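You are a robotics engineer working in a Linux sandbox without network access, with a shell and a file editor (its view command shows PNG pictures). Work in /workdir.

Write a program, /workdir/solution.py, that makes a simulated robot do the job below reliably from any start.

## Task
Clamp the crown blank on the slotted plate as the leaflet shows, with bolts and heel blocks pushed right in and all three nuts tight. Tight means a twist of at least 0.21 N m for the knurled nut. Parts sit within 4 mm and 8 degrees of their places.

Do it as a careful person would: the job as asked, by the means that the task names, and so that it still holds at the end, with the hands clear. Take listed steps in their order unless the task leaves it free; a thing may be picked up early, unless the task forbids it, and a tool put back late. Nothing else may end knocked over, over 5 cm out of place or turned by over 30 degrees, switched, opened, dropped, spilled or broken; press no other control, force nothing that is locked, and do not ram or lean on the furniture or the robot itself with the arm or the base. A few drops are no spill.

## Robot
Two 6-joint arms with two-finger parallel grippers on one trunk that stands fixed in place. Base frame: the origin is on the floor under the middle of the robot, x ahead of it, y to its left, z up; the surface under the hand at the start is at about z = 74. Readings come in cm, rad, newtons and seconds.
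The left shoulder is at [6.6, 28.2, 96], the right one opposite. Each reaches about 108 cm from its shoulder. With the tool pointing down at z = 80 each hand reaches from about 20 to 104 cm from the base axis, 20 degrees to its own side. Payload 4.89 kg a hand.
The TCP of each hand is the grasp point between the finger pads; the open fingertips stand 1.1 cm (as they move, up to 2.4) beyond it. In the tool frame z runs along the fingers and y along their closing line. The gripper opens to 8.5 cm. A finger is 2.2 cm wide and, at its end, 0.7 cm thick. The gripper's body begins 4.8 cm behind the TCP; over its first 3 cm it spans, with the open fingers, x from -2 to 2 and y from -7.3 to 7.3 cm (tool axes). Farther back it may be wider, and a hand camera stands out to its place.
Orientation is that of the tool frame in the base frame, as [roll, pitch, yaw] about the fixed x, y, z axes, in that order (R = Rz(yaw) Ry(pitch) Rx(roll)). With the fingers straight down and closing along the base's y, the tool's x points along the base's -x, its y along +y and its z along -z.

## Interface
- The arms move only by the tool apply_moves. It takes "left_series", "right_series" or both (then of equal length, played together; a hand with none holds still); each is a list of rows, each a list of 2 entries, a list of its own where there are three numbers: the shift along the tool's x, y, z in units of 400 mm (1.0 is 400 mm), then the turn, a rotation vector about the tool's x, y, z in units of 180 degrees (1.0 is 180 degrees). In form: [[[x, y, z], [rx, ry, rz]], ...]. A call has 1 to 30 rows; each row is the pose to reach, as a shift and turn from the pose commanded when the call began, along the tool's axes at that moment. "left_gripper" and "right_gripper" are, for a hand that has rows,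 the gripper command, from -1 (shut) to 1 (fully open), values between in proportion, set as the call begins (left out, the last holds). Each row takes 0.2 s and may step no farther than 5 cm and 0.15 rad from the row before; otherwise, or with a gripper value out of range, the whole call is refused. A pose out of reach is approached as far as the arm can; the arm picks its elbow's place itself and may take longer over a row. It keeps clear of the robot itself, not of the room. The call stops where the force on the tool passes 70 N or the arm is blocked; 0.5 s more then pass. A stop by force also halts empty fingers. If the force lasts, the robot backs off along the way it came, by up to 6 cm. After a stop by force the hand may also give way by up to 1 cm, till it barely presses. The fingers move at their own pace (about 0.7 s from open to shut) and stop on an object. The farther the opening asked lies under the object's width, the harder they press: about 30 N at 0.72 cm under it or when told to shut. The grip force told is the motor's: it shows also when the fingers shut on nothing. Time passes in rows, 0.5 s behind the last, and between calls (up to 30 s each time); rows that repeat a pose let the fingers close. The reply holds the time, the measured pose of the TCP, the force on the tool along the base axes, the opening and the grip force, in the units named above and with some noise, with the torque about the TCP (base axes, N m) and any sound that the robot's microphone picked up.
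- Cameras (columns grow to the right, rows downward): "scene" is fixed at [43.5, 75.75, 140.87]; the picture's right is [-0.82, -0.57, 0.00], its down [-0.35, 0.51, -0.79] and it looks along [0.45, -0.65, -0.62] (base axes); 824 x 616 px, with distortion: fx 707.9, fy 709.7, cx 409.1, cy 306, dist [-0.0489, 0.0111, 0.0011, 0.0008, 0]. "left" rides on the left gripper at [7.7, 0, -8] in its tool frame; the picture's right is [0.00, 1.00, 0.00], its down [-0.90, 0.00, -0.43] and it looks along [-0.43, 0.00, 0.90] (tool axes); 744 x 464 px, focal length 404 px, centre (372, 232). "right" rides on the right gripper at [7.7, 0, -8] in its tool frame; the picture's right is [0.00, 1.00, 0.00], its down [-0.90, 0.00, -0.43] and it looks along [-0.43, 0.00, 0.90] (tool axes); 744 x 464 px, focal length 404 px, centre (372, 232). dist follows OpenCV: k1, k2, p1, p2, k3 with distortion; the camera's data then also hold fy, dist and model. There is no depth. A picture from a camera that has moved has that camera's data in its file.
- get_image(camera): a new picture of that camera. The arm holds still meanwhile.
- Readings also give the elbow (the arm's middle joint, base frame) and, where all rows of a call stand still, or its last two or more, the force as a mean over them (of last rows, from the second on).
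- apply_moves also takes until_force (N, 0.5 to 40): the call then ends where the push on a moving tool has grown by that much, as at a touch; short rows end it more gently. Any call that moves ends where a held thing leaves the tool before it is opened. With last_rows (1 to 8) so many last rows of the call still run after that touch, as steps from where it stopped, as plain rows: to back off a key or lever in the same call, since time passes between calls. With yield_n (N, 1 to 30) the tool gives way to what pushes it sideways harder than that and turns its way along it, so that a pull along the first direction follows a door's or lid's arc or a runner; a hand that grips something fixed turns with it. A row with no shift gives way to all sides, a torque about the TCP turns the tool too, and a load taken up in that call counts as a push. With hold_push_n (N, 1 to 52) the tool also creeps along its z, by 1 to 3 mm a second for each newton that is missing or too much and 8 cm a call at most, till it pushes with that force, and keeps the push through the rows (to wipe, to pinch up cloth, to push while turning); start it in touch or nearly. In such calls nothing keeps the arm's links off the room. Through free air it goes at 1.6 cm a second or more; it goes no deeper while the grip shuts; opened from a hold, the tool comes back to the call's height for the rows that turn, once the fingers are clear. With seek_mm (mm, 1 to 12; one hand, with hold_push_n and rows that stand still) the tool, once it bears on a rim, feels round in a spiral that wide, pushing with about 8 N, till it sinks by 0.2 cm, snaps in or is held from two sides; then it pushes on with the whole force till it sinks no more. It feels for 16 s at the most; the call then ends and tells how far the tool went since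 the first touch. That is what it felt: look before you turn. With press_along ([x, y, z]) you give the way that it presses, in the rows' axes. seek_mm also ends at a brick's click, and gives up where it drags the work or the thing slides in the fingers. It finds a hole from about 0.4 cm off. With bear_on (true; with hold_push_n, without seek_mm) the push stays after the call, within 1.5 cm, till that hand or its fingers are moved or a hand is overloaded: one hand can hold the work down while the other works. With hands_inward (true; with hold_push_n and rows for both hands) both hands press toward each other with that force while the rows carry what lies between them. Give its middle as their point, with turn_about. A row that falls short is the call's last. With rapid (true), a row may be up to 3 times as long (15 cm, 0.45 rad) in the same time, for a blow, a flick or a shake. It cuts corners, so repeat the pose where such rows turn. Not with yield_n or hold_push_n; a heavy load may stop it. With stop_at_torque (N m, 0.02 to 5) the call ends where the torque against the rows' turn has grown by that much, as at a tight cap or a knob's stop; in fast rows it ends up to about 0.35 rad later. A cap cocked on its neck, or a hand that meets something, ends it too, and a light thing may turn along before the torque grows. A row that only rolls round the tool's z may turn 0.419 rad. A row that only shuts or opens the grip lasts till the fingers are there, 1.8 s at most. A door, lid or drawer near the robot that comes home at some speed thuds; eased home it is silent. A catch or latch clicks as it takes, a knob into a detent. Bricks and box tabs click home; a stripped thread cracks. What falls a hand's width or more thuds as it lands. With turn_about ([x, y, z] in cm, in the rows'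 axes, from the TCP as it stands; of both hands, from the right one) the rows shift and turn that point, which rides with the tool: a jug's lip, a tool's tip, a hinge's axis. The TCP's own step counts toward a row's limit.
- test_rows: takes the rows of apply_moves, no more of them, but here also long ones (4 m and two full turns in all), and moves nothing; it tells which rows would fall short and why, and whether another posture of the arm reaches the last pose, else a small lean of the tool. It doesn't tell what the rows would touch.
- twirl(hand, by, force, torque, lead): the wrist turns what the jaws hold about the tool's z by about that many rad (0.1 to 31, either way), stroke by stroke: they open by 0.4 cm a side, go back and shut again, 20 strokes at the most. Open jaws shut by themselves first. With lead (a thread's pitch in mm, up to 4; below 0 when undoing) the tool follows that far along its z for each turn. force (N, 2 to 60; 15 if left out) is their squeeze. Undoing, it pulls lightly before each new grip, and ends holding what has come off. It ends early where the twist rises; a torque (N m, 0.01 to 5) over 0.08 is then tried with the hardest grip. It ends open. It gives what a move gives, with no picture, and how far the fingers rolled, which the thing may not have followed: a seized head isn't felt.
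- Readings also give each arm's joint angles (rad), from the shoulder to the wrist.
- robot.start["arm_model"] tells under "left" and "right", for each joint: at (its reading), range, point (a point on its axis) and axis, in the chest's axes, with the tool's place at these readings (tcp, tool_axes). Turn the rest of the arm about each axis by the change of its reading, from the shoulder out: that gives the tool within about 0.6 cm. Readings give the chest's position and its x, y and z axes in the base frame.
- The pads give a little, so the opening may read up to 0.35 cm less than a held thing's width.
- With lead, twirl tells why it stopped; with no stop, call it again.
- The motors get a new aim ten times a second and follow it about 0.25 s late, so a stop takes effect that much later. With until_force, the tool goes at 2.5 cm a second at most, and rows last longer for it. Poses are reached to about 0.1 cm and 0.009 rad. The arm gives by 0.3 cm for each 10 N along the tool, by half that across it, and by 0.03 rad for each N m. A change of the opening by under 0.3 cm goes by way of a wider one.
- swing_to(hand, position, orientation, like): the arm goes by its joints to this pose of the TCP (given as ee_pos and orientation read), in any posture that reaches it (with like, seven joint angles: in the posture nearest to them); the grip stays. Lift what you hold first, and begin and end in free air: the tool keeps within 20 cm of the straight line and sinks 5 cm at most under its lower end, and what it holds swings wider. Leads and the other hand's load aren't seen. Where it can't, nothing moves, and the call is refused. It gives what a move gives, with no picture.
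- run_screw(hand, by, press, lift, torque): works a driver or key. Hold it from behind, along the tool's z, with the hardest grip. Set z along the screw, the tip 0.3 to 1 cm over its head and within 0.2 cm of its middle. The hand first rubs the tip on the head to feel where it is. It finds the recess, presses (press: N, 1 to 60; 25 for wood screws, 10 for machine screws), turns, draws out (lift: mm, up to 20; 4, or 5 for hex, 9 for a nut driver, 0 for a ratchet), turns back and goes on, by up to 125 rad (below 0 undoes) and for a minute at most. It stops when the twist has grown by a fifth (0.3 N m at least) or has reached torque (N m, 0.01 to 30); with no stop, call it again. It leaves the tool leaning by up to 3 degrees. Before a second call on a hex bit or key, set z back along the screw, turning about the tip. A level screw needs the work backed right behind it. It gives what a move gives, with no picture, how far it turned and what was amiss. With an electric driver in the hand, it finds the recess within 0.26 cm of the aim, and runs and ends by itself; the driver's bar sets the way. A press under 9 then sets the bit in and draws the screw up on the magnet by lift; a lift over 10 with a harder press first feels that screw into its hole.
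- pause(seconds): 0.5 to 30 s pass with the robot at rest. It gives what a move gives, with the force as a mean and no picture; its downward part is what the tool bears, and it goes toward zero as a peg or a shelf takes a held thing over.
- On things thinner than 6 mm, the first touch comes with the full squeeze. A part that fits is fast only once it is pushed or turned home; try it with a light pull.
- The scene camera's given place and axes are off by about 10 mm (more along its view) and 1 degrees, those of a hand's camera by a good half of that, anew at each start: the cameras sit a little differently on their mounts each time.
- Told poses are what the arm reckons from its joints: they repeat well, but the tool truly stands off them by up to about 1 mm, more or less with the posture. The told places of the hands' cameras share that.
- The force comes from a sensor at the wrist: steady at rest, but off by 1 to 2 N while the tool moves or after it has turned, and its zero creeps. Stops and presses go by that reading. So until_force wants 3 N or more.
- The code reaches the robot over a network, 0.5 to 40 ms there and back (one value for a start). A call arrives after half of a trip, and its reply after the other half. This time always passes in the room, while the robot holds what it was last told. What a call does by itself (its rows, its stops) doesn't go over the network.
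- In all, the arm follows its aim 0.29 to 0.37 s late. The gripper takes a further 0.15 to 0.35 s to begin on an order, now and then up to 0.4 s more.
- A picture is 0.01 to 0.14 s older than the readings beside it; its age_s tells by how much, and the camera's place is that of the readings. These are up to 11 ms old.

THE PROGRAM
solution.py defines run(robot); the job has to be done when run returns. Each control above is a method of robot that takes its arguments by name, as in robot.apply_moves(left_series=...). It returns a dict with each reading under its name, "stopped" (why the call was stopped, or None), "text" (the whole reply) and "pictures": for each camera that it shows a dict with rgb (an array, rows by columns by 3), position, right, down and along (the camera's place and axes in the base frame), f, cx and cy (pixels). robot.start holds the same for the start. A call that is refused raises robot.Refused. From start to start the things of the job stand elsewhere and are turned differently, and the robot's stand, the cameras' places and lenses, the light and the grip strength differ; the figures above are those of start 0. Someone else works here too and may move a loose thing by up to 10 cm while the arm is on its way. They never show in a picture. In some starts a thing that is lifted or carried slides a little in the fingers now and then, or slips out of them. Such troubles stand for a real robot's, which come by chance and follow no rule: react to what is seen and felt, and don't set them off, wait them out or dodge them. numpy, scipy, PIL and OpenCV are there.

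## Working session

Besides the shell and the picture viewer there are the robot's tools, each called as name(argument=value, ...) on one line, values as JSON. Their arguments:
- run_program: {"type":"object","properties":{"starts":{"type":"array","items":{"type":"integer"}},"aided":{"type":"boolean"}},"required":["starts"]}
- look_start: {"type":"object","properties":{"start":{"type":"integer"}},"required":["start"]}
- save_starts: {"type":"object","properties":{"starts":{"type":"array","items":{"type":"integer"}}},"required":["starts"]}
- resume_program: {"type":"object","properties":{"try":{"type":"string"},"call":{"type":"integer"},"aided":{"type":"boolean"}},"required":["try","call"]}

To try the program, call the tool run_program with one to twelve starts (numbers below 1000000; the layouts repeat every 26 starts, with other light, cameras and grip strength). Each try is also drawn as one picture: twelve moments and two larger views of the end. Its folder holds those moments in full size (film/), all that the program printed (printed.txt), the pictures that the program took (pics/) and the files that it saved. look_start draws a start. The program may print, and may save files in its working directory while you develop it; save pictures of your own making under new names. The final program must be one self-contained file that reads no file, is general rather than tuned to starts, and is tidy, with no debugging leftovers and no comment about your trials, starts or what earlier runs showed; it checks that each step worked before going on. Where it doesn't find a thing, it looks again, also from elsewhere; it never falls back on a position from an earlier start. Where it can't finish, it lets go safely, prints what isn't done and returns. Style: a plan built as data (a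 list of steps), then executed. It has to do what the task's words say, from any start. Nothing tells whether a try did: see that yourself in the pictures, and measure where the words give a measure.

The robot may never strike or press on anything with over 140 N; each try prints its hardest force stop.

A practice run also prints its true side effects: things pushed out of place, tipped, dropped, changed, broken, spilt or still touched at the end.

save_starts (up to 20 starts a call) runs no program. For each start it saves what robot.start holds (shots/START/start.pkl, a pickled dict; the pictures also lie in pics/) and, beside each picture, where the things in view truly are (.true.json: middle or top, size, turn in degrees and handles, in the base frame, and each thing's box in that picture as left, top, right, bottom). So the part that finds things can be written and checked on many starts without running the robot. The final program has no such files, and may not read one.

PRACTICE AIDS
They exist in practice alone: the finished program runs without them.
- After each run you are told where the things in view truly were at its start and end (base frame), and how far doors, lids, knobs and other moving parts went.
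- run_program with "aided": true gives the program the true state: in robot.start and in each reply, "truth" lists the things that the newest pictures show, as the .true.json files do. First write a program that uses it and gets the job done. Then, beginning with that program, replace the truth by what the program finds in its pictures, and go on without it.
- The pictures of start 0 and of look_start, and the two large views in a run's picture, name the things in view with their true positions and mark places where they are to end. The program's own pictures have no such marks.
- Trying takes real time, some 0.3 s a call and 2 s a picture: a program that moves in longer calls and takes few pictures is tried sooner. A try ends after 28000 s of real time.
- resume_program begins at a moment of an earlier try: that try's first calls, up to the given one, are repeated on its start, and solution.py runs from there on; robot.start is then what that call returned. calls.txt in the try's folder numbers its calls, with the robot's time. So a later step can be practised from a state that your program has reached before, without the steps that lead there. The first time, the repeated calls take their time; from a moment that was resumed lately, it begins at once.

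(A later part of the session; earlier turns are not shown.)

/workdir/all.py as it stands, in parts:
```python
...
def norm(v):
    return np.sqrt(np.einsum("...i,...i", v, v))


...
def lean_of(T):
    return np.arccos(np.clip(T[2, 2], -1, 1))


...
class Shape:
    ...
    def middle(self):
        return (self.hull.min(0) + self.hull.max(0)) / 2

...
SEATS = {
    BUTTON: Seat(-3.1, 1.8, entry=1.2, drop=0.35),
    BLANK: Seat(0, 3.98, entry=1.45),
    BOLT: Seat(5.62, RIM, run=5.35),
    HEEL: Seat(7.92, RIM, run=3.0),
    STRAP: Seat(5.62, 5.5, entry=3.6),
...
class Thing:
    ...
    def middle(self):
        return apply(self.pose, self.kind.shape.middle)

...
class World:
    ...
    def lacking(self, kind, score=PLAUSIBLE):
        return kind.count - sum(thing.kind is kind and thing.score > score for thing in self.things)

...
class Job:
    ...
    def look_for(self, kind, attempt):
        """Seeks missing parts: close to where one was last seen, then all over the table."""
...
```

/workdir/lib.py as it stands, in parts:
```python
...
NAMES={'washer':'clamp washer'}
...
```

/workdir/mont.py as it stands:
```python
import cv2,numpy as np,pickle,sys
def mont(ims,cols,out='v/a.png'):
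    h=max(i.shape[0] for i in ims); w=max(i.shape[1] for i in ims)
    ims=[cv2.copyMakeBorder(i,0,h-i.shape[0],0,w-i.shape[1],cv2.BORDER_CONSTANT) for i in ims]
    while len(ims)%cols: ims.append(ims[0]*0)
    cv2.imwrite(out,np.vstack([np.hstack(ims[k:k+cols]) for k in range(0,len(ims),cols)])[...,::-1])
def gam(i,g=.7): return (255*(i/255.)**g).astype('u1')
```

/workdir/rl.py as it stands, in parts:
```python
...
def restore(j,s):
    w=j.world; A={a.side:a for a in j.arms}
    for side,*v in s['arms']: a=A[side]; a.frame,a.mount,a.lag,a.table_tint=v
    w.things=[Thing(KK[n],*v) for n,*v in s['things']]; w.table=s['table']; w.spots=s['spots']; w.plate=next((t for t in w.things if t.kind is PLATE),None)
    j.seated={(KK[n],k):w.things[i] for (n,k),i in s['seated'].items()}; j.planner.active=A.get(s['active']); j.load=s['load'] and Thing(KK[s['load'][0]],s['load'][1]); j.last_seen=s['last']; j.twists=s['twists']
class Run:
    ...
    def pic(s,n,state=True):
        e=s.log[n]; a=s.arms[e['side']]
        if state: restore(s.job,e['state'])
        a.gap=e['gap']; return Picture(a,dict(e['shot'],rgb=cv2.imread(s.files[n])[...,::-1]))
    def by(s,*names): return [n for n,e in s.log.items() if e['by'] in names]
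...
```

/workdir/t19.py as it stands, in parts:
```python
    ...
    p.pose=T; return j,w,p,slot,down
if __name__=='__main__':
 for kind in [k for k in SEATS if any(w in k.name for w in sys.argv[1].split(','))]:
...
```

run_program(starts=[200,201,202,203,204,205,206,207,208,209,210,211])

```text
start 200: the program ran to its end; ended at 1093 s after 572 calls; force stops 0; side effects: none; picture: runs/022_start200/film.png
truly, at the start (base frame, cm): crown blank middle [69.1, -11.4, 75.9], turned -71.0 degrees; rest button middle [61.8, -32.4, 75.1], turned 136.0 degrees; tee bolt middle [82.8, 23.8, 77.9], turned 23.0 degrees; heel block middle [80.9, 12.8, 76.2], turned 22.0 degrees; strap clamp middle [65.5, 16.0, 74.7], turned 95.0 degrees; clamp washer middle [87.9, -19.5, 76.0], turned -80.0 degrees; rest button middle [90.2, -38.2, 75.1], turned 140.0 degrees; tee bolt middle [92.3, 23.1, 77.9], turned 4.0 degrees; heel block middle [89.0, 14.0, 76.2], turned 17.0 degrees; strap clamp middle [74.4, 16.9, 74.7], turned 156.0 degrees; clamp washer middle [88.8, -24.6, 76.0], turned -80.0 degrees; rest button middle [96.0, -1.9, 75.1], turned 62.0 degrees; tee bolt middle [99.4, 23.5, 77.9], turned 15.0 degrees; heel block middle [76.7, 22.9, 76.2], turned 16.0 degrees; strap clamp middle [74.9, 39.7, 74.7], turned 24.0 degrees; clamp washer middle [89.7, -29.8, 76.0], turned -80.0 degrees
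truly, at the end (base frame, cm): crown blank middle [83.0, -1.0, 79.8], turned -71.0 degrees; tee bolt middle [85.8, 3.9, 79.2], turned 58.0 degrees; heel block middle [87.0, -7.9, 77.4], turned -61.0 degrees; strap clamp middle [86.0, -6.2, 80.2], turned -62.0 degrees; clamp washer middle [85.9, 3.9, 81.1], turned -64.0 degrees; rest button middle [81.5, -3.7, 76.8], turned -173.0 degrees; tee bolt middle [77.4, -1.0, 79.2], turned -2.0 degrees; heel block middle [75.0, -1.0, 77.4], turned 0.0 degrees; strap clamp middle [77.0, -0.9, 80.2], turned 178.0 degrees; clamp washer middle [77.4, -0.9, 81.1], turned -67.0 degrees; tee bolt middle [85.8, -5.8, 79.2], turned -63.0 degrees; heel block middle [87.0, 5.9, 77.4], turned 59.0 degrees; strap clamp middle [86.1, 4.2, 80.2], turned 58.0 degrees; clamp washer middle [85.8, -5.9, 81.1], turned -34.0 degrees; knurled nut middle [85.8, -5.8, 82.1], turned 50.0 degrees; knurled nut middle [77.4, -1.0, 82.1], turned -51.0 degrees
seat the heel block of the near slot: the heel block is no longer where it was
The crown blank is clamped and all three nuts are tight.

start 201: the program ran to its end; ended at 1064 s after 556 calls; force stops 0; side effects: none; picture: runs/022_start201/film.png
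truly, at the start (base frame, cm): crown blank middle [77.5, -9.4, 75.9], turned -81.0 degrees; rest button middle [73.5, 4.0, 76.3], turned 64.0 degrees; tee bolt middle [76.3, 31.0, 77.9], turned -10.0 degrees; heel block middle [81.6, 24.5, 76.2], turned 81.0 degrees; strap clamp middle [66.9, 20.2, 74.7], turned -143.0 degrees; clamp washer middle [101.0, -13.7, 76.0], turned -122.0 degrees; rest button middle [61.7, -15.1, 75.1], turned -125.0 degrees; tee bolt middle [86.4, 27.9, 77.9], turned -39.0 degrees; heel block middle [86.9, 22.2, 76.2], turned -6.0 degrees; strap clamp middle [67.0, 35.2, 74.7], turned -160.0 degrees; clamp washer middle [98.2, -18.1, 76.0], turned -122.0 degrees; rest button middle [70.8, 8.8, 76.3], turned 131.0 degrees; tee bolt middle [94.9, 30.3, 77.9], turned 15.0 degrees; heel block middle [78.7, 39.9, 76.2], turned -23.0 degrees; strap clamp middle [79.8, 48.2, 74.7], turned -34.0 degrees; clamp washer middle [95.5, -22.5, 76.0], turned -122.0 degrees
truly, at the end (base frame, cm): crown blank middle [83.0, 9.0, 79.8], turned -66.0 degrees; tee bolt middle [85.8, 4.2, 79.2], turned -62.0 degrees; heel block middle [75.0, 9.0, 77.4], turned 0.0 degrees; strap clamp middle [77.0, 9.1, 80.2], turned -180.0 degrees; clamp washer middle [77.4, 9.1, 81.1], turned -111.0 degrees; tee bolt middle [85.8, 13.9, 79.2], turned 58.0 degrees; heel block middle [87.0, 2.1, 77.4], turned -61.0 degrees; strap clamp middle [86.1, 14.2, 80.2], turned 57.0 degrees; clamp washer middle [85.9, 13.9, 81.1], turned -96.0 degrees; rest button middle [81.5, 11.7, 76.8], turned 101.0 degrees; tee bolt middle [77.4, 9.0, 79.2], turned -2.0 degrees; heel block middle [87.0, 15.9, 77.4], turned 59.0 degrees; strap clamp middle [86.0, 3.8, 80.2], turned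 -63.0 degrees; clamp washer middle [85.8, 4.1, 81.1], turned -114.0 degrees; knurled nut middle [85.8, 13.8, 82.1], turned -74.0 degrees; knurled nut middle [77.4, 9.0, 82.1], turned -3.0 degrees
The crown blank is clamped and all three nuts are tight.

start 202: the program ran to its end; ended at 1111 s after 600 calls; force stops 0; side effects: none; picture: runs/022_start202/film.png
truly, at the start (base frame, cm): crown blank middle [77.5, -13.6, 75.9], turned 111.0 degrees; rest button middle [62.1, -5.8, 75.1], turned -42.0 degrees; tee bolt middle [85.8, 23.6, 77.9], turned 11.0 degrees; heel block middle [83.4, 29.9, 76.2], turned -35.0 degrees; strap clamp middle [68.7, 27.5, 74.7], turned 83.0 degrees; clamp washer middle [96.1, -9.9, 76.0], turned -87.0 degrees; rest button middle [69.9, -21.5, 75.1], turned 174.0 degrees; tee bolt middle [97.3, 26.7, 77.9], turned -25.0 degrees; heel block middle [76.0, 26.1, 76.2], turned -19.0 degrees; strap clamp middle [76.7, 37.7, 74.7], turned -84.0 degrees; clamp washer middle [96.4, -15.1, 76.0], turned -87.0 degrees; rest button middle [62.5, -11.2, 75.1], turned -163.0 degrees; tee bolt middle [90.0, 35.7, 77.9], turned 30.0 degrees; heel block middle [83.1, 36.2, 76.2], turned 4.0 degrees; strap clamp middle [66.6, 50.0, 74.7], turned 146.0 degrees; clamp washer middle [96.7, -20.3, 76.0], turned -87.0 degrees
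truly, at the end (base frame, cm): crown blank middle [83.0, 9.0, 79.8], turned 127.0 degrees; tee bolt middle [85.8, 4.2, 79.2], turned -62.0 degrees; heel block middle [75.0, 9.0, 77.4], turned 0.0 degrees; strap clamp middle [86.0, 3.8, 80.2], turned -62.0 degrees; clamp washer middle [77.4, 9.1, 81.1], turned -74.0 degrees; rest button middle [81.4, 6.3, 76.8], turned -124.0 degrees; tee bolt middle [77.4, 9.0, 79.2], turned -2.0 degrees; heel block middle [87.0, 15.9, 77.4], turned 60.0 degrees; strap clamp middle [86.0, 14.2, 80.2], turned 59.0 degrees; clamp washer middle [85.9, 13.9, 81.1], turned -61.0 degrees; tee bolt middle [85.8, 13.9, 79.2], turned 58.0 degrees; heel block middle [87.0, 2.1, 77.4], turned -60.0 degrees; strap clamp middle [77.0, 9.1, 80.2], turned 179.0 degrees; clamp washer middle [85.8, 4.1, 81.1], turned -63.0 degrees; knurled nut middle [77.4, 9.0, 82.1], turned -107.0 degrees; knurled nut middle [85.8, 13.8, 82.1], turned 171.0 degrees
seat the rest button of the left slot: the rest button is no longer where it was
The crown blank is clamped and all three nuts are tight.

start 203: the program ran to its end; ended at 1111 s after 553 calls; force stops 0; side effects: none; picture: runs/022_start203/film.png
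truly, at the start (base frame, cm): crown blank middle [68.1, -13.2, 75.9], turned -76.0 degrees; rest button middle [93.1, 9.4, 75.1], turned 103.0 degrees; tee bolt middle [86.8, 12.4, 77.9], turned -35.0 degrees; heel block middle [72.6, 18.3, 76.2], turned 33.0 degrees; strap clamp middle [69.1, 7.1, 74.7], turned -176.0 degrees; clamp washer middle [94.9, -15.5, 76.0], turned -90.0 degrees; rest button middle [101.0, -25.5, 75.1], turned 64.0 degrees; tee bolt middle [95.5, 19.6, 77.9], turned -24.0 degrees; heel block middle [80.7, 24.2, 76.2], turned 3.0 degrees; strap clamp middle [77.2, 12.9, 74.7], turned 17.0 degrees; clamp washer middle [94.9, -20.7, 76.0], turned -90.0 degrees; rest button middle [82.9, -31.6, 75.1], turned 9.0 degrees; tee bolt middle [93.8, 34.2, 77.9], turned -31.0 degrees; heel block middle [87.2, 36.7, 76.2], turned 3.0 degrees; strap clamp middle [74.7, 41.3, 74.7], turned -35.0 degrees; clamp washer middle [95.0, -25.9, 76.0], turned -90.0 degrees
truly, at the end (base frame, cm): crown blank middle [83.0, -1.0, 79.8], turned -76.0 degrees; rest button middle [81.5, -3.7, 76.8], turned 11.0 degrees; tee bolt middle [85.8, 3.9, 79.2], turned 58.0 degrees; heel block middle [87.0, -7.9, 77.4], turned -61.0 degrees; strap clamp middle [85.9, -6.2, 80.2], turned -62.0 degrees; clamp washer middle [77.4, -0.9, 81.1], turned -91.0 degrees; tee bolt middle [85.8, -5.8, 79.2], turned -62.0 degrees; heel block middle [75.0, -1.0, 77.4], turned -1.0 degrees; strap clamp middle [77.0, -0.9, 80.2], turned 179.0 degrees; clamp washer middle [85.9, 3.9, 81.1], turned -65.0 degrees; tee bolt middle [77.4, -1.0, 79.2], turned -2.0 degrees; heel block middle [87.0, 5.9, 77.4], turned 59.0 degrees; strap clamp middle [86.1, 4.2, 80.2], turned 57.0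 degrees; clamp washer middle [85.7, -5.9, 81.1], turned -63.0 degrees; knurled nut middle [77.4, -1.0, 82.1], turned -24.0 degrees; knurled nut middle [85.8, 3.8, 82.1], turned -83.0 degrees
The crown blank is clamped and all three nuts are tight.

start 204: the program ran to its end; ended at 1080 s after 554 calls; force stops 0; side effects: none; picture: runs/022_start204/film.png
truly, at the start (base frame, cm): crown blank middle [77.1, -21.8, 75.9], turned -86.0 degrees; rest button middle [73.3, -14.7, 75.1], turned -58.0 degrees; tee bolt middle [86.9, 19.5, 77.9], turned -15.0 degrees; heel block middle [72.3, 7.7, 76.2], turned -33.0 degrees; strap clamp middle [64.6, 21.6, 74.7], turned 157.0 degrees; clamp washer middle [91.0, -20.8, 76.0], turned -90.0 degrees; rest button middle [74.4, -7.2, 76.3], turned -109.0 degrees; tee bolt middle [80.5, 13.4, 77.9], turned 0.0 degrees; heel block middle [90.4, 12.0, 76.2], turned -34.0 degrees; strap clamp middle [73.2, 25.7, 74.7], turned -14.0 degrees; clamp washer middle [91.0, -26.0, 76.0], turned -90.0 degrees; rest button middle [95.3, -29.3, 75.1], turned -95.0 degrees; tee bolt middle [84.7, 34.0, 77.9], turned 2.0 degrees; heel block middle [94.0, 34.6, 76.2], turned 31.0 degrees; strap clamp middle [70.3, 39.2, 74.7], turned -178.0 degrees; clamp washer middle [91.0, -31.2, 76.0], turned -90.0 degrees
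truly, at the end (base frame, cm): crown blank middle [83.0, -1.0, 79.8], turned -72.0 degrees; tee bolt middle [77.4, -1.0, 79.2], turned -2.0 degrees; heel block middle [87.0, -7.9, 77.4], turned -61.0 degrees; strap clamp middle [86.0, -6.2, 80.2], turned -61.0 degrees; clamp washer middle [77.4, -1.0, 81.1], turned -89.0 degrees; tee bolt middle [85.8, -5.8, 79.2], turned -62.0 degrees; heel block middle [87.1, 5.9, 77.4], turned 60.0 degrees; strap clamp middle [86.1, 4.2, 80.2], turned 59.0 degrees; clamp washer middle [85.8, -5.9, 81.1], turned -95.0 degrees; tee bolt middle [85.8, 3.9, 79.2], turned 58.0 degrees; heel block middle [75.0, -1.0, 77.4], turned 0.0 degrees; strap clamp middle [77.0, -1.0, 80.2], turned 179.0 degrees; clamp washer middle [85.9, 3.9, 81.1], turned -63.0 degrees; knurled nut middle [77.4, -1.0, 82.1], turned -84.0 degrees; knurled nut middle [85.8, -5.8, 82.1], turned -133.0 degrees; knurled nut middle [85.8, 3.8, 82.1], turned -125.0 degrees
The crown blank is clamped and all three nuts are tight.

start 205: the program ran to its end; ended at 1397 s after 654 calls; force stops 0; side effects: none; picture: runs/022_start205/film.png
truly, at the start (base frame, cm): crown blank middle [81.8, -27.2, 75.9], turned -101.0 degrees; rest button middle [99.3, -43.9, 75.1], turned 173.0 degrees; tee bolt middle [98.7, 10.6, 77.9], turned 18.0 degrees; heel block middle [86.1, 15.8, 76.2], turned -10.0 degrees; strap clamp middle [72.4, 8.0, 74.7], turned 179.0 degrees; clamp washer middle [95.2, -23.4, 76.0], turned -77.0 degrees; rest button middle [78.0, -19.9, 75.1], turned 93.0 degrees; tee bolt middle [94.5, 20.4, 77.9], turned -19.0 degrees; heel block middle [90.9, 8.9, 76.2], turned 13.0 degrees; strap clamp middle [75.0, 18.4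, 74.7], turned -153.0 degrees; clamp washer middle [96.4, -28.5, 76.0], turned -77.0 degrees; rest button middle [90.6, -40.6, 75.1], turned 141.0 degrees; tee bolt middle [91.1, 15.5, 77.9], turned 39.0 degrees; heel block middle [89.1, 21.9, 76.2], turned -8.0 degrees; strap clamp middle [83.0, 25.5, 74.7], turned 140.0 degrees; clamp washer middle [97.5, -33.5, 76.0], turned -77.0 degrees
truly, at the end (base frame, cm): crown blank middle [88.0, -6.0, 79.8], turned -85.0 degrees; tee bolt middle [82.4, -6.0, 79.2], turned -2.0 degrees; heel block middle [92.0, 0.9, 77.4], turned 59.0 degrees; strap clamp middle [91.0, -11.2, 80.2], turned -61.0 degrees; clamp washer middle [82.4, -6.0, 81.1], turned -66.0 degrees; tee bolt middle [90.8, -10.9, 79.2], turned -63.0 degrees; heel block middle [92.0, -13.0, 77.4], turned -60.0 degrees; strap clamp middle [82.0, -6.0, 80.2], turned 178.0 degrees; clamp washer middle [90.8, -10.9, 81.1], turned -50.0 degrees; rest button middle [86.5, -8.7, 76.8], turned -158.0 degrees; tee bolt middle [90.8, -1.1, 79.2], turned -122.0 degrees; heel block middle [80.0, -6.0, 77.4], turned -1.0 degrees; strap clamp middle [91.1, -0.8, 80.2], turned 59.0 degrees; clamp washer middle [90.9, -1.2, 81.1], turned -65.0 degrees; knurled nut middle [90.8, -1.2, 82.1], turned -79.0 degrees; knurled nut middle [82.4, -6.0, 82.1], turned 120.0 degrees
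The crown blank is clamped and all three nuts are tight.

start 206: the program ran to its end; ended at 1184 s after 611 calls; force stops 0; side effects: none; picture: runs/022_start206/film.png
truly, at the start (base frame, cm): crown blank middle [73.0, -14.8, 75.9], turned 25.0 degrees; rest button middle [97.4, 9.9, 75.1], turned -88.0 degrees; tee bolt middle [85.4, 19.9, 77.9], turned 18.0 degrees; heel block middle [75.7, 14.6, 76.2], turned 19.0 degrees; strap clamp middle [67.7, 6.3, 74.7], turned -56.0 degrees; clamp washer middle [93.6, -23.2, 76.0], turned -96.0 degrees; rest button middle [64.7, -5.9, 75.1], turned -178.0 degrees; tee bolt middle [95.1, 16.0, 77.9], turned -17.0 degrees; heel block middle [79.9, 24.3, 76.2], turned 1.0 degrees; strap clamp middle [72.9, 21.9, 74.7], turned -24.0 degrees; clamp washer middle [93.1, -28.4, 76.0], turned -96.0 degrees; rest button middle [87.2, -15.3, 75.1], turned 72.0 degrees; tee bolt middle [87.8, 32.4, 77.9], turned -16.0 degrees; heel block middle [93.5, 23.9, 76.2], turned 76.0 degrees; strap clamp middle [67.3, 32.7, 74.7], turned -159.0 degrees; clamp washer middle [92.6, -33.5, 76.0], turned -96.0 degrees
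truly, at the end (base frame, cm): crown blank middle [83.0, -1.0, 79.8], turned 43.0 degrees; tee bolt middle [85.8, 3.8, 79.2], turned 58.0 degrees; heel block middle [87.0, -7.9, 77.4], turned -61.0 degrees; strap clamp middle [86.0, -6.2, 80.2], turned -62.0 degrees; clamp washer middle [77.4, -0.9, 81.1], turned -83.0 degrees; tee bolt middle [77.4, -1.0, 79.2], turned -2.0 degrees; heel block middle [75.0, -1.0, 77.4], turned -1.0 degrees; strap clamp middle [86.1, 4.2, 80.2], turned 59.0 degrees; clamp washer middle [85.9, 3.9, 81.1], turned -74.0 degrees; rest button middle [81.5, -3.7, 76.8], turned 102.0 degrees; tee bolt middle [85.8, -5.8, 79.2], turned -62.0 degrees; heel block middle [87.0, 5.9, 77.4], turned 60.0 degrees; strap clamp middle [77.0, -0.9, 80.2], turned 177.0 degrees; clamp washer middle [85.8, -5.9, 81.1], turned -34.0 degrees; knurled nut middle [77.4, -1.0, 82.1], turned 130.0 degrees; knurled nut middle [85.8, 3.8, 82.1], turned -175.0 degrees
seat the crown blank: the crown blank is no longer where it was
seat the heel block of the left slot: the part slipped out of the fingers
The crown blank is clamped and all three nuts are tight.

start 207: the program ran to its end; ended at 1170 s after 598 calls; force stops 0; side effects: none; picture: runs/022_start207/film.png
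truly, at the start (base frame, cm): crown blank middle [77.4, -20.3, 75.9], turned 76.0 degrees; rest button middle [81.4, -34.8, 75.1], turned 44.0 degrees; tee bolt middle [95.5, 14.5, 77.9], turned 33.0 degrees; heel block middle [78.8, 14.2, 76.2], turned 32.0 degrees; strap clamp middle [65.7, 8.1, 74.7], turned -176.0 degrees; clamp washer middle [94.2, -15.7, 76.0], turned -84.0 degrees; rest button middle [65.6, -11.5, 75.1], turned 38.0 degrees; tee bolt middle [97.7, 26.2, 77.9], turned -35.0 degrees; heel block middle [79.5, 27.8, 76.2], turned 10.0 degrees; strap clamp middle [70.4, 30.1, 74.7], turned -170.0 degrees; clamp washer middle [94.7, -20.9, 76.0], turned -84.0 degrees; rest button middle [98.5, -9.5, 75.1], turned 80.0 degrees; tee bolt middle [83.7, 29.3, 77.9], turned -6.0 degrees; heel block middle [81.6, 34.9, 76.2], turned 107.0 degrees; strap clamp middle [75.2, 40.0, 74.7], turned -178.0 degrees; clamp washer middle [95.2, -26.0, 76.0], turned -84.0 degrees
truly, at the end (base frame, cm): crown blank middle [83.0, -1.0, 79.8], turned 91.0 degrees; tee bolt middle [77.4, -1.0, 79.2], turned -2.0 degrees; heel block middle [87.0, -8.0, 77.4], turned -60.0 degrees; strap clamp middle [86.0, -6.3, 80.2], turned -61.0 degrees; clamp washer middle [77.4, -0.9, 81.1], turned -80.0 degrees; rest button middle [81.5, 1.7, 76.8], turned -34.0 degrees; tee bolt middle [85.8, 3.9, 79.2], turned 58.0 degrees; heel block middle [87.0, 5.9, 77.4], turned 60.0 degrees; strap clamp middle [77.0, -1.0, 80.2], turned 178.0 degrees; clamp washer middle [85.8, -5.9, 81.1], turned -61.0 degrees; tee bolt middle [85.8, -5.9, 79.2], turned -62.0 degrees; heel block middle [75.0, -1.0, 77.4], turned 179.0 degrees; strap clamp middle [86.0, 4.2, 80.2], turned 59.0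 degrees; clamp washer middle [85.9, 3.9, 81.1], turned -63.0 degrees; knurled nut middle [85.8, -5.8, 82.1], turned -98.0 degrees; knurled nut middle [77.4, -1.0, 82.1], turned 50.0 degrees
seat the heel block of the left slot: the heel block is no longer where it was
seat the heel block of the near slot: the part slipped out of the fingers
seat the strap clamp of the near slot: the part slipped out of the fingers
The crown blank is clamped and all three nuts are tight.

start 208: the program ran to its end; ended at 1191 s after 625 calls; force stops 0; side effects: none; picture: runs/022_start208/film.png
truly, at the start (base frame, cm): crown blank middle [79.1, -5.6, 75.9], turned 169.0 degrees; rest button middle [67.2, -10.2, 75.1], turned 113.0 degrees; tee bolt middle [93.6, 27.5, 77.9], turned -13.0 degrees; heel block middle [72.8, 16.9, 76.2], turned 15.0 degrees; strap clamp middle [72.0, 29.0, 74.7], turned 92.0 degrees; clamp washer middle [93.3, -9.1, 76.0], turned -81.0 degrees; rest button middle [67.1, 0.2, 75.1], turned -38.0 degrees; tee bolt middle [87.6, 39.4, 77.9], turned 4.0 degrees; heel block middle [85.5, 27.9, 76.2], turned 13.0 degrees; strap clamp middle [78.6, 39.7, 74.7], turned -149.0 degrees; clamp washer middle [94.1, -14.2, 76.0], turned -81.0 degrees; rest button middle [79.2, 2.2, 76.3], turned -18.0 degrees; tee bolt middle [105.1, 39.8, 77.9], turned -19.0 degrees; heel block middle [86.6, 34.9, 76.2], turned -5.0 degrees; strap clamp middle [70.6, 38.6, 74.7], turned 15.0 degrees; clamp washer middle [95.0, -19.3, 76.0], turned -81.0 degrees
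truly, at the end (base frame, cm): crown blank middle [88.0, 9.0, 79.8], turned -176.0 degrees; tee bolt middle [90.8, 13.9, 79.2], turned 58.0 degrees; heel block middle [92.0, 15.9, 77.4], turned 59.0 degrees; strap clamp middle [81.9, 9.0, 80.2], turned 178.0 degrees; clamp washer middle [90.9, 13.8, 81.1], turned -61.0 degrees; tee bolt middle [90.8, 4.1, 79.2], turned -62.0 degrees; heel block middle [92.0, 2.0, 77.4], turned -60.0 degrees; strap clamp middle [91.0, 14.2, 80.2], turned 59.0 degrees; clamp washer middle [90.8, 4.1, 81.1], turned -62.0 degrees; tee bolt middle [82.4, 9.0, 79.2], turned -2.0 degrees; heel block middle [80.0, 9.0, 77.4], turned 0.0 degrees; strap clamp middle [91.0, 3.7, 80.2], turned -61.0 degrees; knurled nut middle [90.8, 13.8, 82.1], turned -53.0 degrees; knurled nut middle [82.4, 9.0, 82.1], turned -18.0 degrees; knurled nut middle [90.8, 4.2, 82.1], turned -105.0 degrees
seat the heel block of the right slot: the heel block has slid in the fingers
The crown blank is clamped and all three nuts are tight.

start 209: the program ran to its end; ended at 1157 s after 619 calls; force stops 0; side effects: none; picture: runs/022_start209/film.png
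truly, at the start (base frame, cm): crown blank middle [77.0, -15.7, 75.9], turned -70.0 degrees; rest button middle [94.8, -26.7, 75.1], turned 81.0 degrees; tee bolt middle [96.4, 13.8, 77.9], turned 30.0 degrees; heel block middle [70.3, 15.4, 76.2], turned -6.0 degrees; strap clamp middle [64.0, 19.1, 74.7], turned -86.0 degrees; clamp washer middle [93.3, -9.6, 76.0], turned -77.0 degrees; rest button middle [99.3, -26.3, 75.1], turned 72.0 degrees; tee bolt middle [94.9, 24.9, 77.9], turned 30.0 degrees; heel block middle [73.7, 22.3, 76.2], turned -39.0 degrees; strap clamp middle [68.1, 30.2, 74.7], turned -154.0 degrees; clamp washer middle [94.5, -14.7, 76.0], turned -77.0 degrees; rest button middle [67.1, -34.1, 75.1], turned 53.0 degrees; tee bolt middle [84.7, 30.7, 77.9], turned 16.0 degrees; heel block middle [77.9, 37.6, 76.2], turned 87.0 degrees; strap clamp middle [66.5, 40.1, 74.7], turned -138.0 degrees; clamp washer middle [95.7, -19.7, 76.0], turned -77.0 degrees
truly, at the end (base frame, cm): crown blank middle [83.0, 4.0, 79.8], turned -70.0 degrees; rest button middle [81.5, 1.3, 76.8], turned 124.0 degrees; tee bolt middle [77.4, 4.0, 79.2], turned 178.0 degrees; heel block middle [87.0, -3.0, 77.4], turned -61.0 degrees; strap clamp middle [85.9, -1.3, 80.2], turned -63.0 degrees; clamp washer middle [85.9, 8.8, 81.1], turned -64.0 degrees; tee bolt middle [85.8, 8.9, 79.2], turned 58.0 degrees; heel block middle [87.0, 10.9, 77.4], turned 60.0 degrees; strap clamp middle [86.1, 9.2, 80.2], turned 58.0 degrees; clamp washer middle [77.3, 4.0, 81.1], turned -73.0 degrees; tee bolt middle [85.8, -0.9, 79.2], turned -63.0 degrees; heel block middle [75.0, 4.0, 77.4], turned -1.0 degrees; strap clamp middle [77.0, 4.0, 80.2], turned 178.0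 degrees; clamp washer middle [85.8, -0.9, 81.1], turned -60.0 degrees; knurled nut middle [85.8, 8.8, 82.1], turned -17.0 degrees; knurled nut middle [85.8, -0.8, 82.1], turned 138.0 degrees
The crown blank is clamped and all three nuts are tight.

start 210: the program ran to its end; ended at 1278 s after 660 calls; force stops 0; side effects: none; picture: runs/022_start210/film.png
truly, at the start (base frame, cm): crown blank middle [77.5, -19.9, 75.9], turned -72.0 degrees; rest button middle [66.0, -8.1, 75.1], turned 5.0 degrees; tee bolt middle [82.2, 19.8, 77.9], turned -32.0 degrees; heel block middle [75.0, 10.3, 76.2], turned 16.0 degrees; strap clamp middle [68.3, 15.2, 74.7], turned -136.0 degrees; clamp washer middle [93.3, -20.1, 76.0], turned -85.0 degrees; rest button middle [99.8, -24.6, 75.1], turned -87.0 degrees; tee bolt middle [91.3, 27.7, 77.9], turned -35.0 degrees; heel block middle [80.8, 13.0, 76.2], turned -30.0 degrees; strap clamp middle [81.0, 27.0, 74.7], turned -6.0 degrees; clamp washer middle [93.8, -25.3, 76.0], turned -85.0 degrees; rest button middle [69.1, -12.3, 75.1], turned -165.0 degrees; tee bolt middle [78.8, 35.7, 77.9], turned -2.0 degrees; heel block middle [72.7, 30.7, 76.2], turned -29.0 degrees; strap clamp middle [65.6, 33.2, 74.7], turned 30.0 degrees; clamp washer middle [94.2, -30.4, 76.0], turned -85.0 degrees
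truly, at the end (base frame, cm): crown blank middle [83.0, -1.0, 79.8], turned -56.0 degrees; rest button middle [81.4, -3.7, 76.8], turned 33.0 degrees; tee bolt middle [85.8, 3.9, 79.2], turned 58.0 degrees; heel block middle [87.0, -7.9, 77.4], turned -61.0 degrees; strap clamp middle [86.0, -6.2, 80.2], turned -63.0 degrees; clamp washer middle [85.9, 3.9, 81.1], turned -68.0 degrees; tee bolt middle [77.4, -1.0, 79.2], turned -2.0 degrees; heel block middle [87.0, 5.9, 77.4], turned 59.0 degrees; strap clamp middle [86.1, 4.2, 80.2], turned 57.0 degrees; clamp washer middle [77.4, -0.9, 81.1], turned -83.0 degrees; tee bolt middle [85.8, -5.9, 79.2], turned -63.0 degrees; heel block middle [75.0, -1.0, 77.4], turned -1.0 degrees; strap clamp middle [77.0, -0.9, 80.2], turned 178.0 degrees; clamp washer middle [85.8, -5.9, 81.1], turned -37.0 degrees; knurled nut middle [77.4, -1.0, 82.1], turned -60.0 degrees; knurled nut middle [85.8, -5.8, 82.1], turned 147.0 degrees
seat the heel block of the near slot: the part slipped out of the fingers
seat the strap clamp of the near slot: the part slipped out of the fingers
The crown blank is clamped and all three nuts are tight.

start 211: the program ran to its end; ended at 1299 s after 673 calls; force stops 0; side effects: none; picture: runs/022_start211/film.png
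truly, at the start (base frame, cm): crown blank middle [77.9, -11.9, 75.9], turned -91.0 degrees; rest button middle [95.3, -16.5, 75.1], turned -50.0 degrees; tee bolt middle [90.4, 21.0, 77.9], turned -17.0 degrees; heel block middle [78.4, 19.9, 76.2], turned 12.0 degrees; strap clamp middle [64.5, 19.7, 74.7], turned 151.0 degrees; clamp washer middle [90.6, -11.4, 76.0], turned -92.0 degrees; rest button middle [68.4, -0.7, 75.1], turned 32.0 degrees; tee bolt middle [97.6, 31.6, 77.9], turned -15.0 degrees; heel block middle [76.4, 25.6, 76.2], turned 16.0 degrees; strap clamp middle [82.9, 25.8, 74.7], turned -161.0 degrees; clamp washer middle [90.4, -16.5, 76.0], turned -92.0 degrees; rest button middle [99.4, -18.0, 75.1], turned -13.0 degrees; tee bolt middle [95.9, 38.1, 77.9], turned 6.0 degrees; heel block middle [83.7, 41.5, 76.2], turned -34.0 degrees; strap clamp middle [74.2, 36.0, 74.7], turned 124.0 degrees; clamp washer middle [90.2, -21.7, 76.0], turned -92.0 degrees
truly, at the end (base frame, cm): crown blank middle [83.0, 4.0, 79.8], turned -75.0 degrees; tee bolt middle [85.8, 8.9, 79.2], turned 58.0 degrees; heel block middle [87.0, -3.0, 77.4], turned -60.0 degrees; strap clamp middle [86.0, -1.3, 80.2], turned -62.0 degrees; clamp washer middle [85.8, -0.9, 81.1], turned -77.0 degrees; tee bolt middle [77.4, 4.0, 79.2], turned -2.0 degrees; heel block middle [87.0, 10.9, 77.4], turned 59.0 degrees; strap clamp middle [86.1, 9.2, 80.2], turned 57.0 degrees; clamp washer middle [85.9, 8.8, 81.1], turned -80.0 degrees; tee bolt middle [85.8, -0.9, 79.2], turned -63.0 degrees; heel block middle [75.0, 4.0, 77.4], turned 0.0 degrees; strap clamp middle [77.0, 4.0, 80.2], turned 177.0 degrees; clamp washer middle [77.4, 4.1, 81.1], turned -95.0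 degrees; knurled nut middle [85.8, -0.8, 82.1], turned -93.0 degrees; knurled nut middle [77.4, 4.0, 82.1], turned 26.0 degrees; knurled nut middle [85.8, 8.8, 82.1], turned -66.0 degrees
seat the rest button of the near slot: the rest button is no longer where it was
The crown blank is clamped and all three nuts are tight.
```

View /workdir/runs/022_start207/film.png

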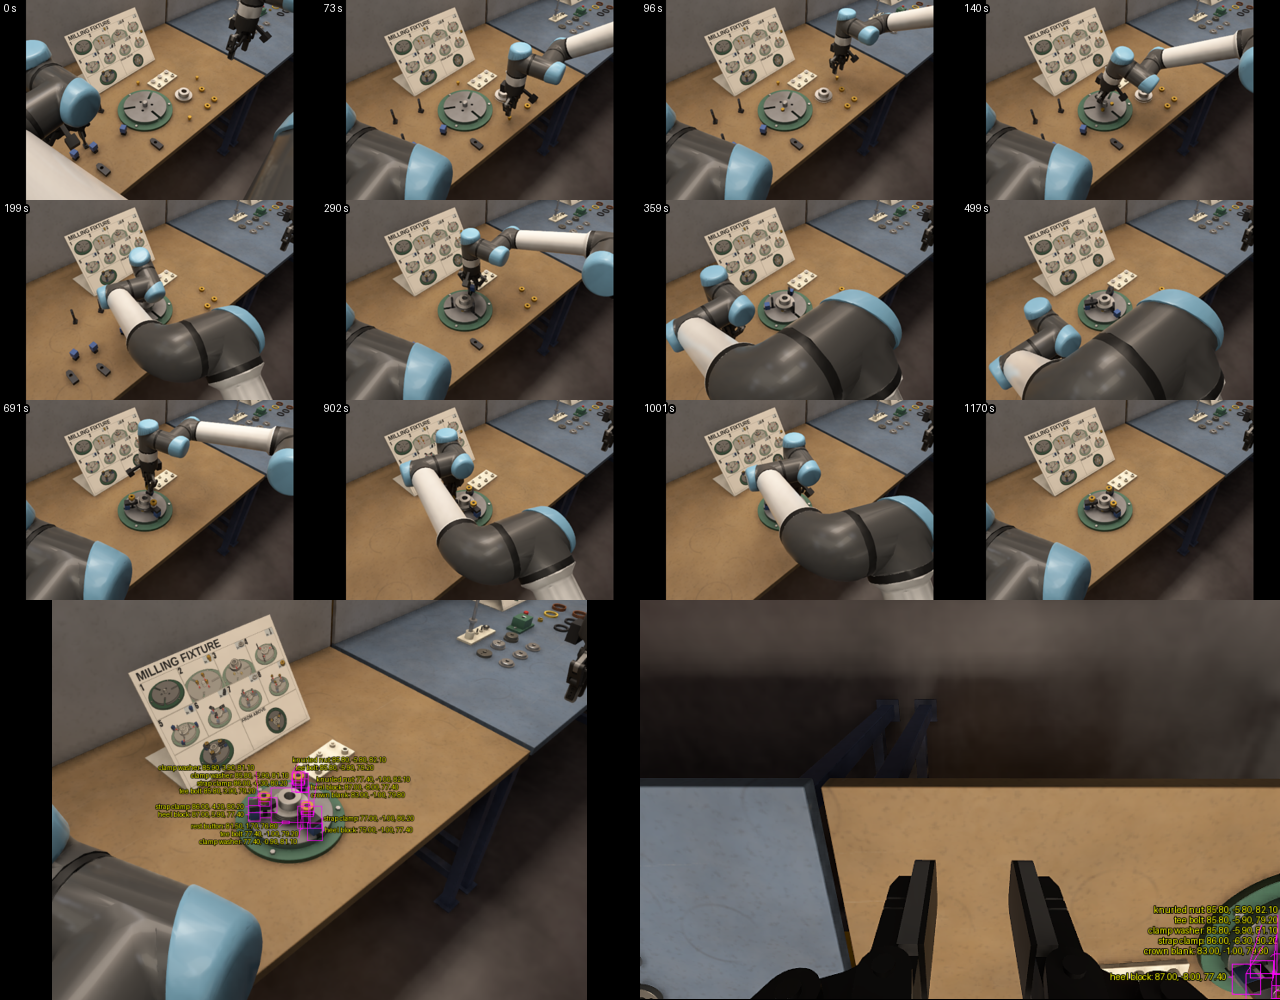

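```bash
cd /workdir && mkdir -p keep && cp solution.py keep/final_022.py && cp -r src keep/src_022; ls runs/022_start207 runs/022_start207/pics | head -30; ls v | head -50; cat rl.py; cat d.py
```

```text
runs/022_start207:
calls.txt
film
film.png
pics
printed.txt
solution.py

runs/022_start207/pics:
000_left.json
000_left.png
000_right.json
000_right.png
000_scene.json
000_scene.png
003_left.json
003_left.png
005_left.json
005_left.png
008_left.json
008_left.png
010_left.json
010_left.png
012_left.json
012_left.png
015_left.json
015_left.png
017_left.json
017_left.png
021_right.json
a.png
b.png
s0.png
s1.png
s2.png
s3.png
s4.png
from lib import *
KK={k.name:k for k in MOVABLE+(LEAFLET,PLATE)}
def restore(j,s):
    w=j.world; A={a.side:a for a in j.arms}
    for side,*v in s['arms']: a=A[side]; a.frame,a.mount,a.lag,a.table_tint=v
    w.things=[Thing(KK[n],*v) for n,*v in s['things']]; w.table=s['table']; w.spots=s['spots']; w.plate=next((t for t in w.things if t.kind is PLATE),None)
    j.seated={(KK[n],k):w.things[i] for (n,k),i in s['seated'].items()}; j.planner.active=A.get(s['active']); j.load=s['load'] and Thing(KK[s['load'][0]],s['load'][1]); j.last_seen=s['last']; j.twists=s['twists']
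class Run:
    def __init__(s,d):
        s.d=glob.glob('runs/'+d)[0]; L=pickle.load(open(s.d+'/log.pkl','rb')); s.start=L['start']; s.log={e['n']:e for e in L['log']}; s.states=L['states']; s.job=Job(s); s.files=dict(zip(s.log,sorted((f for f in glob.glob(s.d+'/pics/*.png') if '/000_' not in f),key=lambda f:int(f.split('/')[-1].split('_')[0])))); s.arms={a.side:a for a in s.job.arms}
    def pic(s,n,state=True):
        e=s.log[n]; a=s.arms[e['side']]
        if state: restore(s.job,e['state'])
        a.gap=e['gap']; return Picture(a,dict(e['shot'],rgb=cv2.imread(s.files[n])[...,::-1]))
    def by(s,*names): return [n for n,e in s.log.items() if e['by'] in names]
    def held(s): return [n for n,e in s.log.items() if e['state']['load']]
    def true(s,n,t):
        c=[u for u in s.log[n]['truth'] or [] if u['name']==NAMES.get(t.kind.name,t.kind.name)]
        return min(c,key=lambda u:norm(u['centre']-t.middle)) if c else None
def runs(p): return [Run(d[5:]) for d in sorted(glob.glob('runs/'+p))]
# d.py PATTERN : only the unusual events of stress runs
import sys,glob,re
for d in sorted(glob.glob('runs/'+sys.argv[1]),key=lambda d:(d[:8],int(d.split('start')[1].split('_')[0]))):
    L=open(d+'/out.txt').read().split('\n'); print('#',d[5:],L[-2][:60],'drops',sum('DROP' in l or 'left the tool' in l for l in L)); plan=''; seen={}
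    for i,l in enumerate(L):
        l=re.sub(r' +',' ',l).replace('[ ','[').replace(' ]',']').replace('. ',' ').replace('np.int64',''); l=re.sub(r'(?<![\d])0\.','.',l)
        w=l.split()
        if len(w)<3: continue
        if w[2]=='plan': plan=l; show='~' in l or int(w[-1][:-1])>60
        elif w[2]=='stock': show='{}' not in l and 'stock' in L[i-1] and 'stock' in L[i+1] and 'stock' not in L[i-2]
        elif w[2]=='!': show=not re.search('seek_mm|thud|left the tool',l)
        elif l[0]=='[': show=False
        else: show=not re.search('^The crown|slipped',l) and not ('no longer' in l and float(L[i-1].split()[4])<.05 and 'no longer' not in ''.join(L[max(0,i-9):i])); l=l[:70] if l.startswith('Not done') else l.split(': ',1)[-1]
        key=re.sub(r'[\d.-]','',l); seen[key]=seen.get(key,0)+bool(show)
        if show and seen[key]<3:
            if plan and plan!=l: print(' ',re.sub(r' cost [\d.]+| \d+s$| to \[.*| plan','',plan)[:100],end=' ->')
            plan=''; print('  ',l[:150])
    print(*[f'  x{n} {k[:40]}\n' for k,n in seen.items() if n>2],end='')
```

```bash
cd /workdir && cat lib.py o.sh; grep -E "plan|DROP|^[a-zA-Z]|stock" runs/021_start137/out.txt | sed -E 's/ +/ /g' | cut -c1-190 | tail -42
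```

```text
import glob,pickle,time,sys
exec(compile(''.join(open(f).read() for f in sorted(glob.glob('src/[a-z]_*.py'))),'all.py','exec'))
open('all.py','w').write(''.join(open(f).read() for f in sorted(glob.glob('src/[a-z]_*.py'))))
from mont import mont,gam
np.set_printoptions(suppress=True,precision=2,linewidth=170)
def overlay(p,things,box=None,size=None,flip=True,g=.8):
    if box is None: box=(0,0,744,464)
    elif isinstance(box,Thing):
        uv=p.project(box.hull); c=(uv.min(0)+uv.max(0))/2; h=np.ptp(uv,axis=0).max()/2+12; box=(*(c-h),*(c+h))
    sc=(size or 744)/(box[2]-box[0])
    M=np.array([[-sc,0,sc*box[2]],[0,-sc,sc*box[3]]]); im=cv2.warpAffine(gam(p.image,g),M,(int(round((box[2]-box[0])*sc)),int(round((box[3]-box[1])*sc))),flags=cv2.INTER_CUBIC)
    for t in things:
        P,uv,_=p.outline(t.kind.shape,t.pose)
        for q in uv[p.sees(P)]@M[:,:2].T+M[:,2]: cv2.circle(im,(int(q[0]*8),int(q[1]*8)),4,(255,0,0),-1,cv2.LINE_AA,3)
    return im
NAMES={'washer':'clamp washer'}
def versus(t,truth):
    c=[u for u in truth if u['name']==NAMES.get(t.kind.name,t.kind.name)]
    if not c: return ''
    u=min(c,key=lambda u:norm(u['centre']-t.middle)); s='%.2f'%norm(u['centre']-t.middle)
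    if t.kind.symmetry<3: s+='/%.0f'%np.degrees(wrap(yaw_of(t.pose)-rad(u['yaw']),2*PI/t.kind.symmetry))
    return s
d=$(ls -d runs/*${1} | tail -1); sed -e 's/  */ /g' -e 's/\[ /[/g' -e 's/\. / /g' -e 's/stops so far[^|]*//' -e 's/ \]/]/g' -e 's/\([ []\)0\./\1./g' -e 's/-0\./-./g' $d/out.txt
seat the rest button of the right slot: slipped
[49 101] stock 1s {} ['rest button [ 63.8 -10. 75. ] 0.74']
[49 101] plan rest button R cost 0.2 tilt(0,0) from [ 83.8 -38.5 75. ] to [81.3 1.6 76.1] 0s
[63 125] plan rest button R cost 0.9 tilt(7,7) from [ 98.9 -32.4 75. ] to [81.3 -3.8 76.1] 0s
[71 140] DROP rest button [ 87.7 -14.6 82.4]
seat the rest button of the left slot: slipped
[82 155] stock 1s {} ['rest button [ 63.8 -10. 75. ] 0.74']
[82 155] plan rest button R cost 0.9 tilt(0,0) from [ 92.5 -22. 76. ] to [81.3 -3.8 76.1] 0s
[90 170] DROP rest button [ 88.2 -15.2 82.7]
seat the rest button of the left slot: slipped
[101 185] stock 2s {} ['rest button [ 63.8 -10. 75. ] 0.74', 'rest button [ 89.8 -12.3 75. ] 0.69']
[101 185] plan rest button* R cost 6.5 tilt(-47,43) from [ 63.8 -10. 75. ] to [65.4 -9.3 74.7] 4s
[115 214] plan rest button* R cost 7.9 tilt(-48,42) from [66.6 -8.9 74.7] to [ 66.5 -10.5 73.9] 2s
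[129 238] plan rest button R cost 0.1 tilt(0,0) from [ 66.9 -10.4 75. ] to [81.3 -3.8 76.1] 0s
[143 257] plan rest button* R cost 6.8 tilt(-47,43) from [ 89.8 -12.3 75. ] to [ 66.9 -13.8 74.7] 2s
[157 286] plan rest button* R cost 8.1 tilt(-48,42) from [ 68.2 -13.4 74.7] to [ 68. -13.5 73.9] 1s
[171 311] plan rest button R cost 0.4 tilt(7,7) from [ 68.1 -13.5 75. ] to [85.9 -1.1 76.1] 0s
[179 324] DROP rest button [86.3 -1. 86.1]
seat the rest button of the near slot: slipped
[190 339] stock 1s {} []
[190 339] plan rest button R cost 0.4 tilt(7,7) from [79.5 -5.6 78. ] to [85.9 -1.1 76.1] 0s
[198 353] DROP rest button [86.4 -0.9 83.1]
seat the rest button of the near slot: slipped
[209 368] stock 1s {} ['rest button [84. -5. 77.7] 0.63']
[209 368] plan rest button* R cost 0.5 tilt(1,1) from [84. -5. 77.7] to [ 64.6 -22.5 74.7] 3s
[223 395] plan rest button* R cost 7.8 tilt(41,-49) from [ 63.4 -22.6 74.7] to [ 66.5 -19.5 73.9] 1s
[237 418] plan rest button R cost 0.4 tilt(7,7) from [ 66.5 -19.5 75. ] to [85.9 -1.1 76.1] 0s
[245 431] DROP rest button [80.9 -6.2 84.3]
seat the rest button of the near slot: slipped
[256 446] stock 1s {} []
[256 446] plan rest button R cost 0.8 tilt(7,7) from [ 75. -11.5 75. ] to [85.9 -1.1 76.1] 0s
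[264 461] DROP rest button [80.1 -6.5 84.6]
seat the rest button of the near slot: slipped
[275 476] stock 2s {} ['rest button [ 75.1 -14.9 74.7] 0.53']
[275 476] plan rest button* R cost 1.9 tilt(1,1) from [ 75.1 -14.9 74.7] to [ 64.6 -22.5 74.7] 10s
[289 513] plan rest button* R cost 7.8 tilt(41,-49) from [ 63.5 -22.5 74.7] to [ 66.5 -19.5 73.9] 1s
[303 536] plan rest button R cost 0.4 tilt(7,7) from [ 66.4 -19.5 75. ] to [85.9 -1.1 76.1] 0s
[311 549] DROP rest button [79.9 -7. 84.6]
seat the rest button of the near slot: slipped
[322 564] stock 1s {} ['rest button [ 73.1 -11.3 74.7] 0.59']
[322 564] plan rest button* R cost 4.0 tilt(7,8) from [ 73.1 -11.3 74.7] to [ 64.6 -22.5 74.4] 10s
Not done: seat the rest button of the near slot; seat the crown blank; seat the tee bolt of the right slot; seat the tee bolt of the left slot; seat the tee bolt of the near slot; seat the h
```

```bash
cd /workdir && grep -E "plan|DROP|^[a-zA-Z]|stock" runs/021_start138/out.txt | sed -E 's/ +/ /g' | cut -c1-170 | tail -40
```

```text
[57 109] DROP rest button [72.7 -9.8 82.4]
seat the rest button of the right slot: slipped
[68 125] stock 1s {} ['rest button [72.7 -5.2 76. ] 0.58', 'rest button [ 68.4 -15. 75.1] 0.78']
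[68 125] plan rest button R cost 1.1 tilt(14,14) from [ 98.7 -22.1 75.1] to [81.5 1.7 76.1] 1s
[82 150] plan rest button* R cost 6.5 tilt(47,-43) from [ 68.4 -15. 75.1] to [ 64.6 -17.7 74.8] 7s
[96 180] plan rest button* R cost 7.5 tilt(41,-49) from [ 63.5 -17.9 74.8] to [ 63.5 -16.5 74. ] 5s
[110 208] plan rest button R cost 0.2 tilt(0,0) from [ 63.5 -16.5 75.1] to [81.5 -3.7 76.1] 1s
[124 229] plan rest button* L cost 2.1 tilt(-1,-1) from [72.7 -5.2 76. ] to [64.6 37.2 74.8] 6s
[140 266] plan rest button* L cost 7.8 tilt(41,-49) from [63.4 37.1 74.8] to [66.5 16.5 74. ] 1s
[154 290] plan rest button L cost 0.5 tilt(7,7) from [66.4 16.5 75.1] to [86.1 -1. 76.1] 0s
[162 304] DROP rest button [82.9 1.9 85.1]
seat the rest button of the near slot: slipped
[173 320] stock 0s {} ['rest button [73.1 11.8 75.1] 0.69']
[173 320] plan rest button* L cost 6.6 tilt(47,-43) from [73.1 11.8 75.1] to [67.6 13.2 74.8] 2s
[187 343] plan rest button* L cost 7.8 tilt(41,-49) from [66.5 13.4 74.8] to [66.5 13.5 74. ] 1s
[201 368] plan rest button L cost 0.4 tilt(7,7) from [66.4 13.5 75.1] to [86.1 -1. 76.1] 0s
[209 381] DROP rest button [82.9 1.5 85. ]
seat the rest button of the near slot: slipped
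[220 396] stock 1s {'rest button': 1} []
[220 396] stock 1s {'rest button': 1} []
[228 407] stock 1s {} ['rest button [68. 12.2 75.1] 0.69']
[228 407] plan rest button* L cost 6.6 tilt(47,-43) from [68. 12.2 75.1] to [68.8 12.7 74.8] 2s
[242 432] plan rest button* L cost 7.9 tilt(41,-49) from [67.9 13.5 74.8] to [66.5 13.5 74. ] 1s
[256 456] plan rest button L cost 0.4 tilt(7,7) from [66.4 13.5 75.1] to [86.1 -1. 76.1] 0s
[264 470] DROP rest button [76.4 6.1 83.2]
seat the rest button of the near slot: slipped
[275 485] stock 1s {} ['rest button [66.2 12.2 74.8] 0.58']
[275 485] plan rest button* L cost 7.8 tilt(41,-49) from [66.2 12.2 74.8] to [66.5 13.5 74. ] 1s
[283 502] DROP rest button [66.8 12. 80.5]
seat the rest button of the near slot: slipped
[294 517] stock 1s {'rest button': 1} []
[294 517] stock 1s {'rest button': 1} []
[302 529] stock 4s {'rest button': 1} []
[302 529] stock 3s {'rest button': 1} []
[311 547] stock 5s {'rest button': 1} []
[311 547] stock 5s {'rest button': 1} []
seat the rest button of the near slot: no rest button is to be found
[319 568] stock 1s {} ['rest button [62.1 14.9 74.8] 0.60']
[319 568] plan rest button* R cost 7.9 tilt(-48,42) from [62.1 14.9 74.8] to [65. 13.5 74. ] 1s
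Not done: seat the rest button of the near slot; seat the crown blank; seat the tee bolt of the right slot; seat the tee bolt of the left slot; seat the tee bolt of the n
```

```bash
cd /workdir && cat > t20.py <<'E'
# benchmark of all searches: t20.py PATTERN...
from rl import *
import os
def episodes(r):
    ns=sorted(r.states); views=r.by('view')
    for a,b in zip(ns,ns[1:]):
        text=r.states[a][0]; vs=[n for n in views if a<n<=b]
        if text.startswith('seat') and vs: yield a,next(k for k in SEATS if k.name in text),vs
def replay(r,a,kind,vs):
    j=r.job; pics=[r.pic(n) for n in vs]; restore(j,r.states[a][1]); q=list(pics)
    class Out(Exception): pass
    def view(*x,**k):
        if not q: raise Out
        return q.pop(0)
    j.view=view; before=list(j.world.things); t=time.process_time()
    try: j.look_for(kind,0)
    except Out: pass
    return [x for x in j.world.things if not any(y.kind is x.kind and norm(y.middle-x.middle)<1 for y in before)],pics,len(pics)-len(q),time.process_time()-t,before
def missing(r,vs,kind,before):
    out=[]
    for k,n in enumerate(vs):
        for u in r.log[n]['truth'] or []:
            if u['name']==NAMES.get(kind.name,kind.name) and not any(y.kind is kind and norm(y.middle-u['centre'])<1 for y in before) and not any(norm(np.array(u['centre'])-o[1])<1 for o in out): out.append((k,u['centre'],u['tilt']))
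    return out
if __name__=='__main__':
  for pat in sys.argv[1:]:
    for d in sorted(glob.glob('runs/'+pat)):
        if not os.path.exists(d+'/log.pkl'): continue
        r=Run(d[5:]); last=None; rep=0; good=0
        for a,kind,vs in episodes(r):
            restore(r.job,r.states[a][1]); m=missing(r,vs,kind,r.job.world.things); key=(kind,str([x[1] for x in m]))
            rep=rep+1 if key==last else 0; last=key
            if rep>1: continue
            new,pics,used,t,before=replay(r,a,kind,vs)
            ok=r.job.world.lacking(kind)<=0; err=[min([norm(x.middle-u[1]) for u in m],default=-1) for x in new if x.kind is kind]
            if ok and used==3 and all(e<.45 for e in err) and all(x.score>.55 for x in new): good+=1; continue
            print(d[5:],a,kind.name,'OK' if ok else 'FAIL',f'{used}/{len(vs)} {t:.0f}s',[(str(x.middle.round(1)),round(np.degrees(lean_of(x.pose))),float(x.score.round(2))) for x in new],m,flush=True)
        print(d[5:],'good',good,flush=True)
E
(python3 t20.py '018*' '019*' '020*' > /tmp/b1.txt 2>&1 &  python3 t20.py '021*' '015*' '016*' '017*' > /tmp/b2.txt 2>&1; wait); cat /tmp/b1.txt /tmp/b2.txt | grep -v 'good' | sed 's/_start/_/'; cat /tmp/b1.txt /tmp/b2.txt | grep good | awk '{s+=$3} END{print s}'
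```

```text
Still running in the background as job /tmp/bash_jobs.1000/ba3456c03b67 (pid 5672).
```

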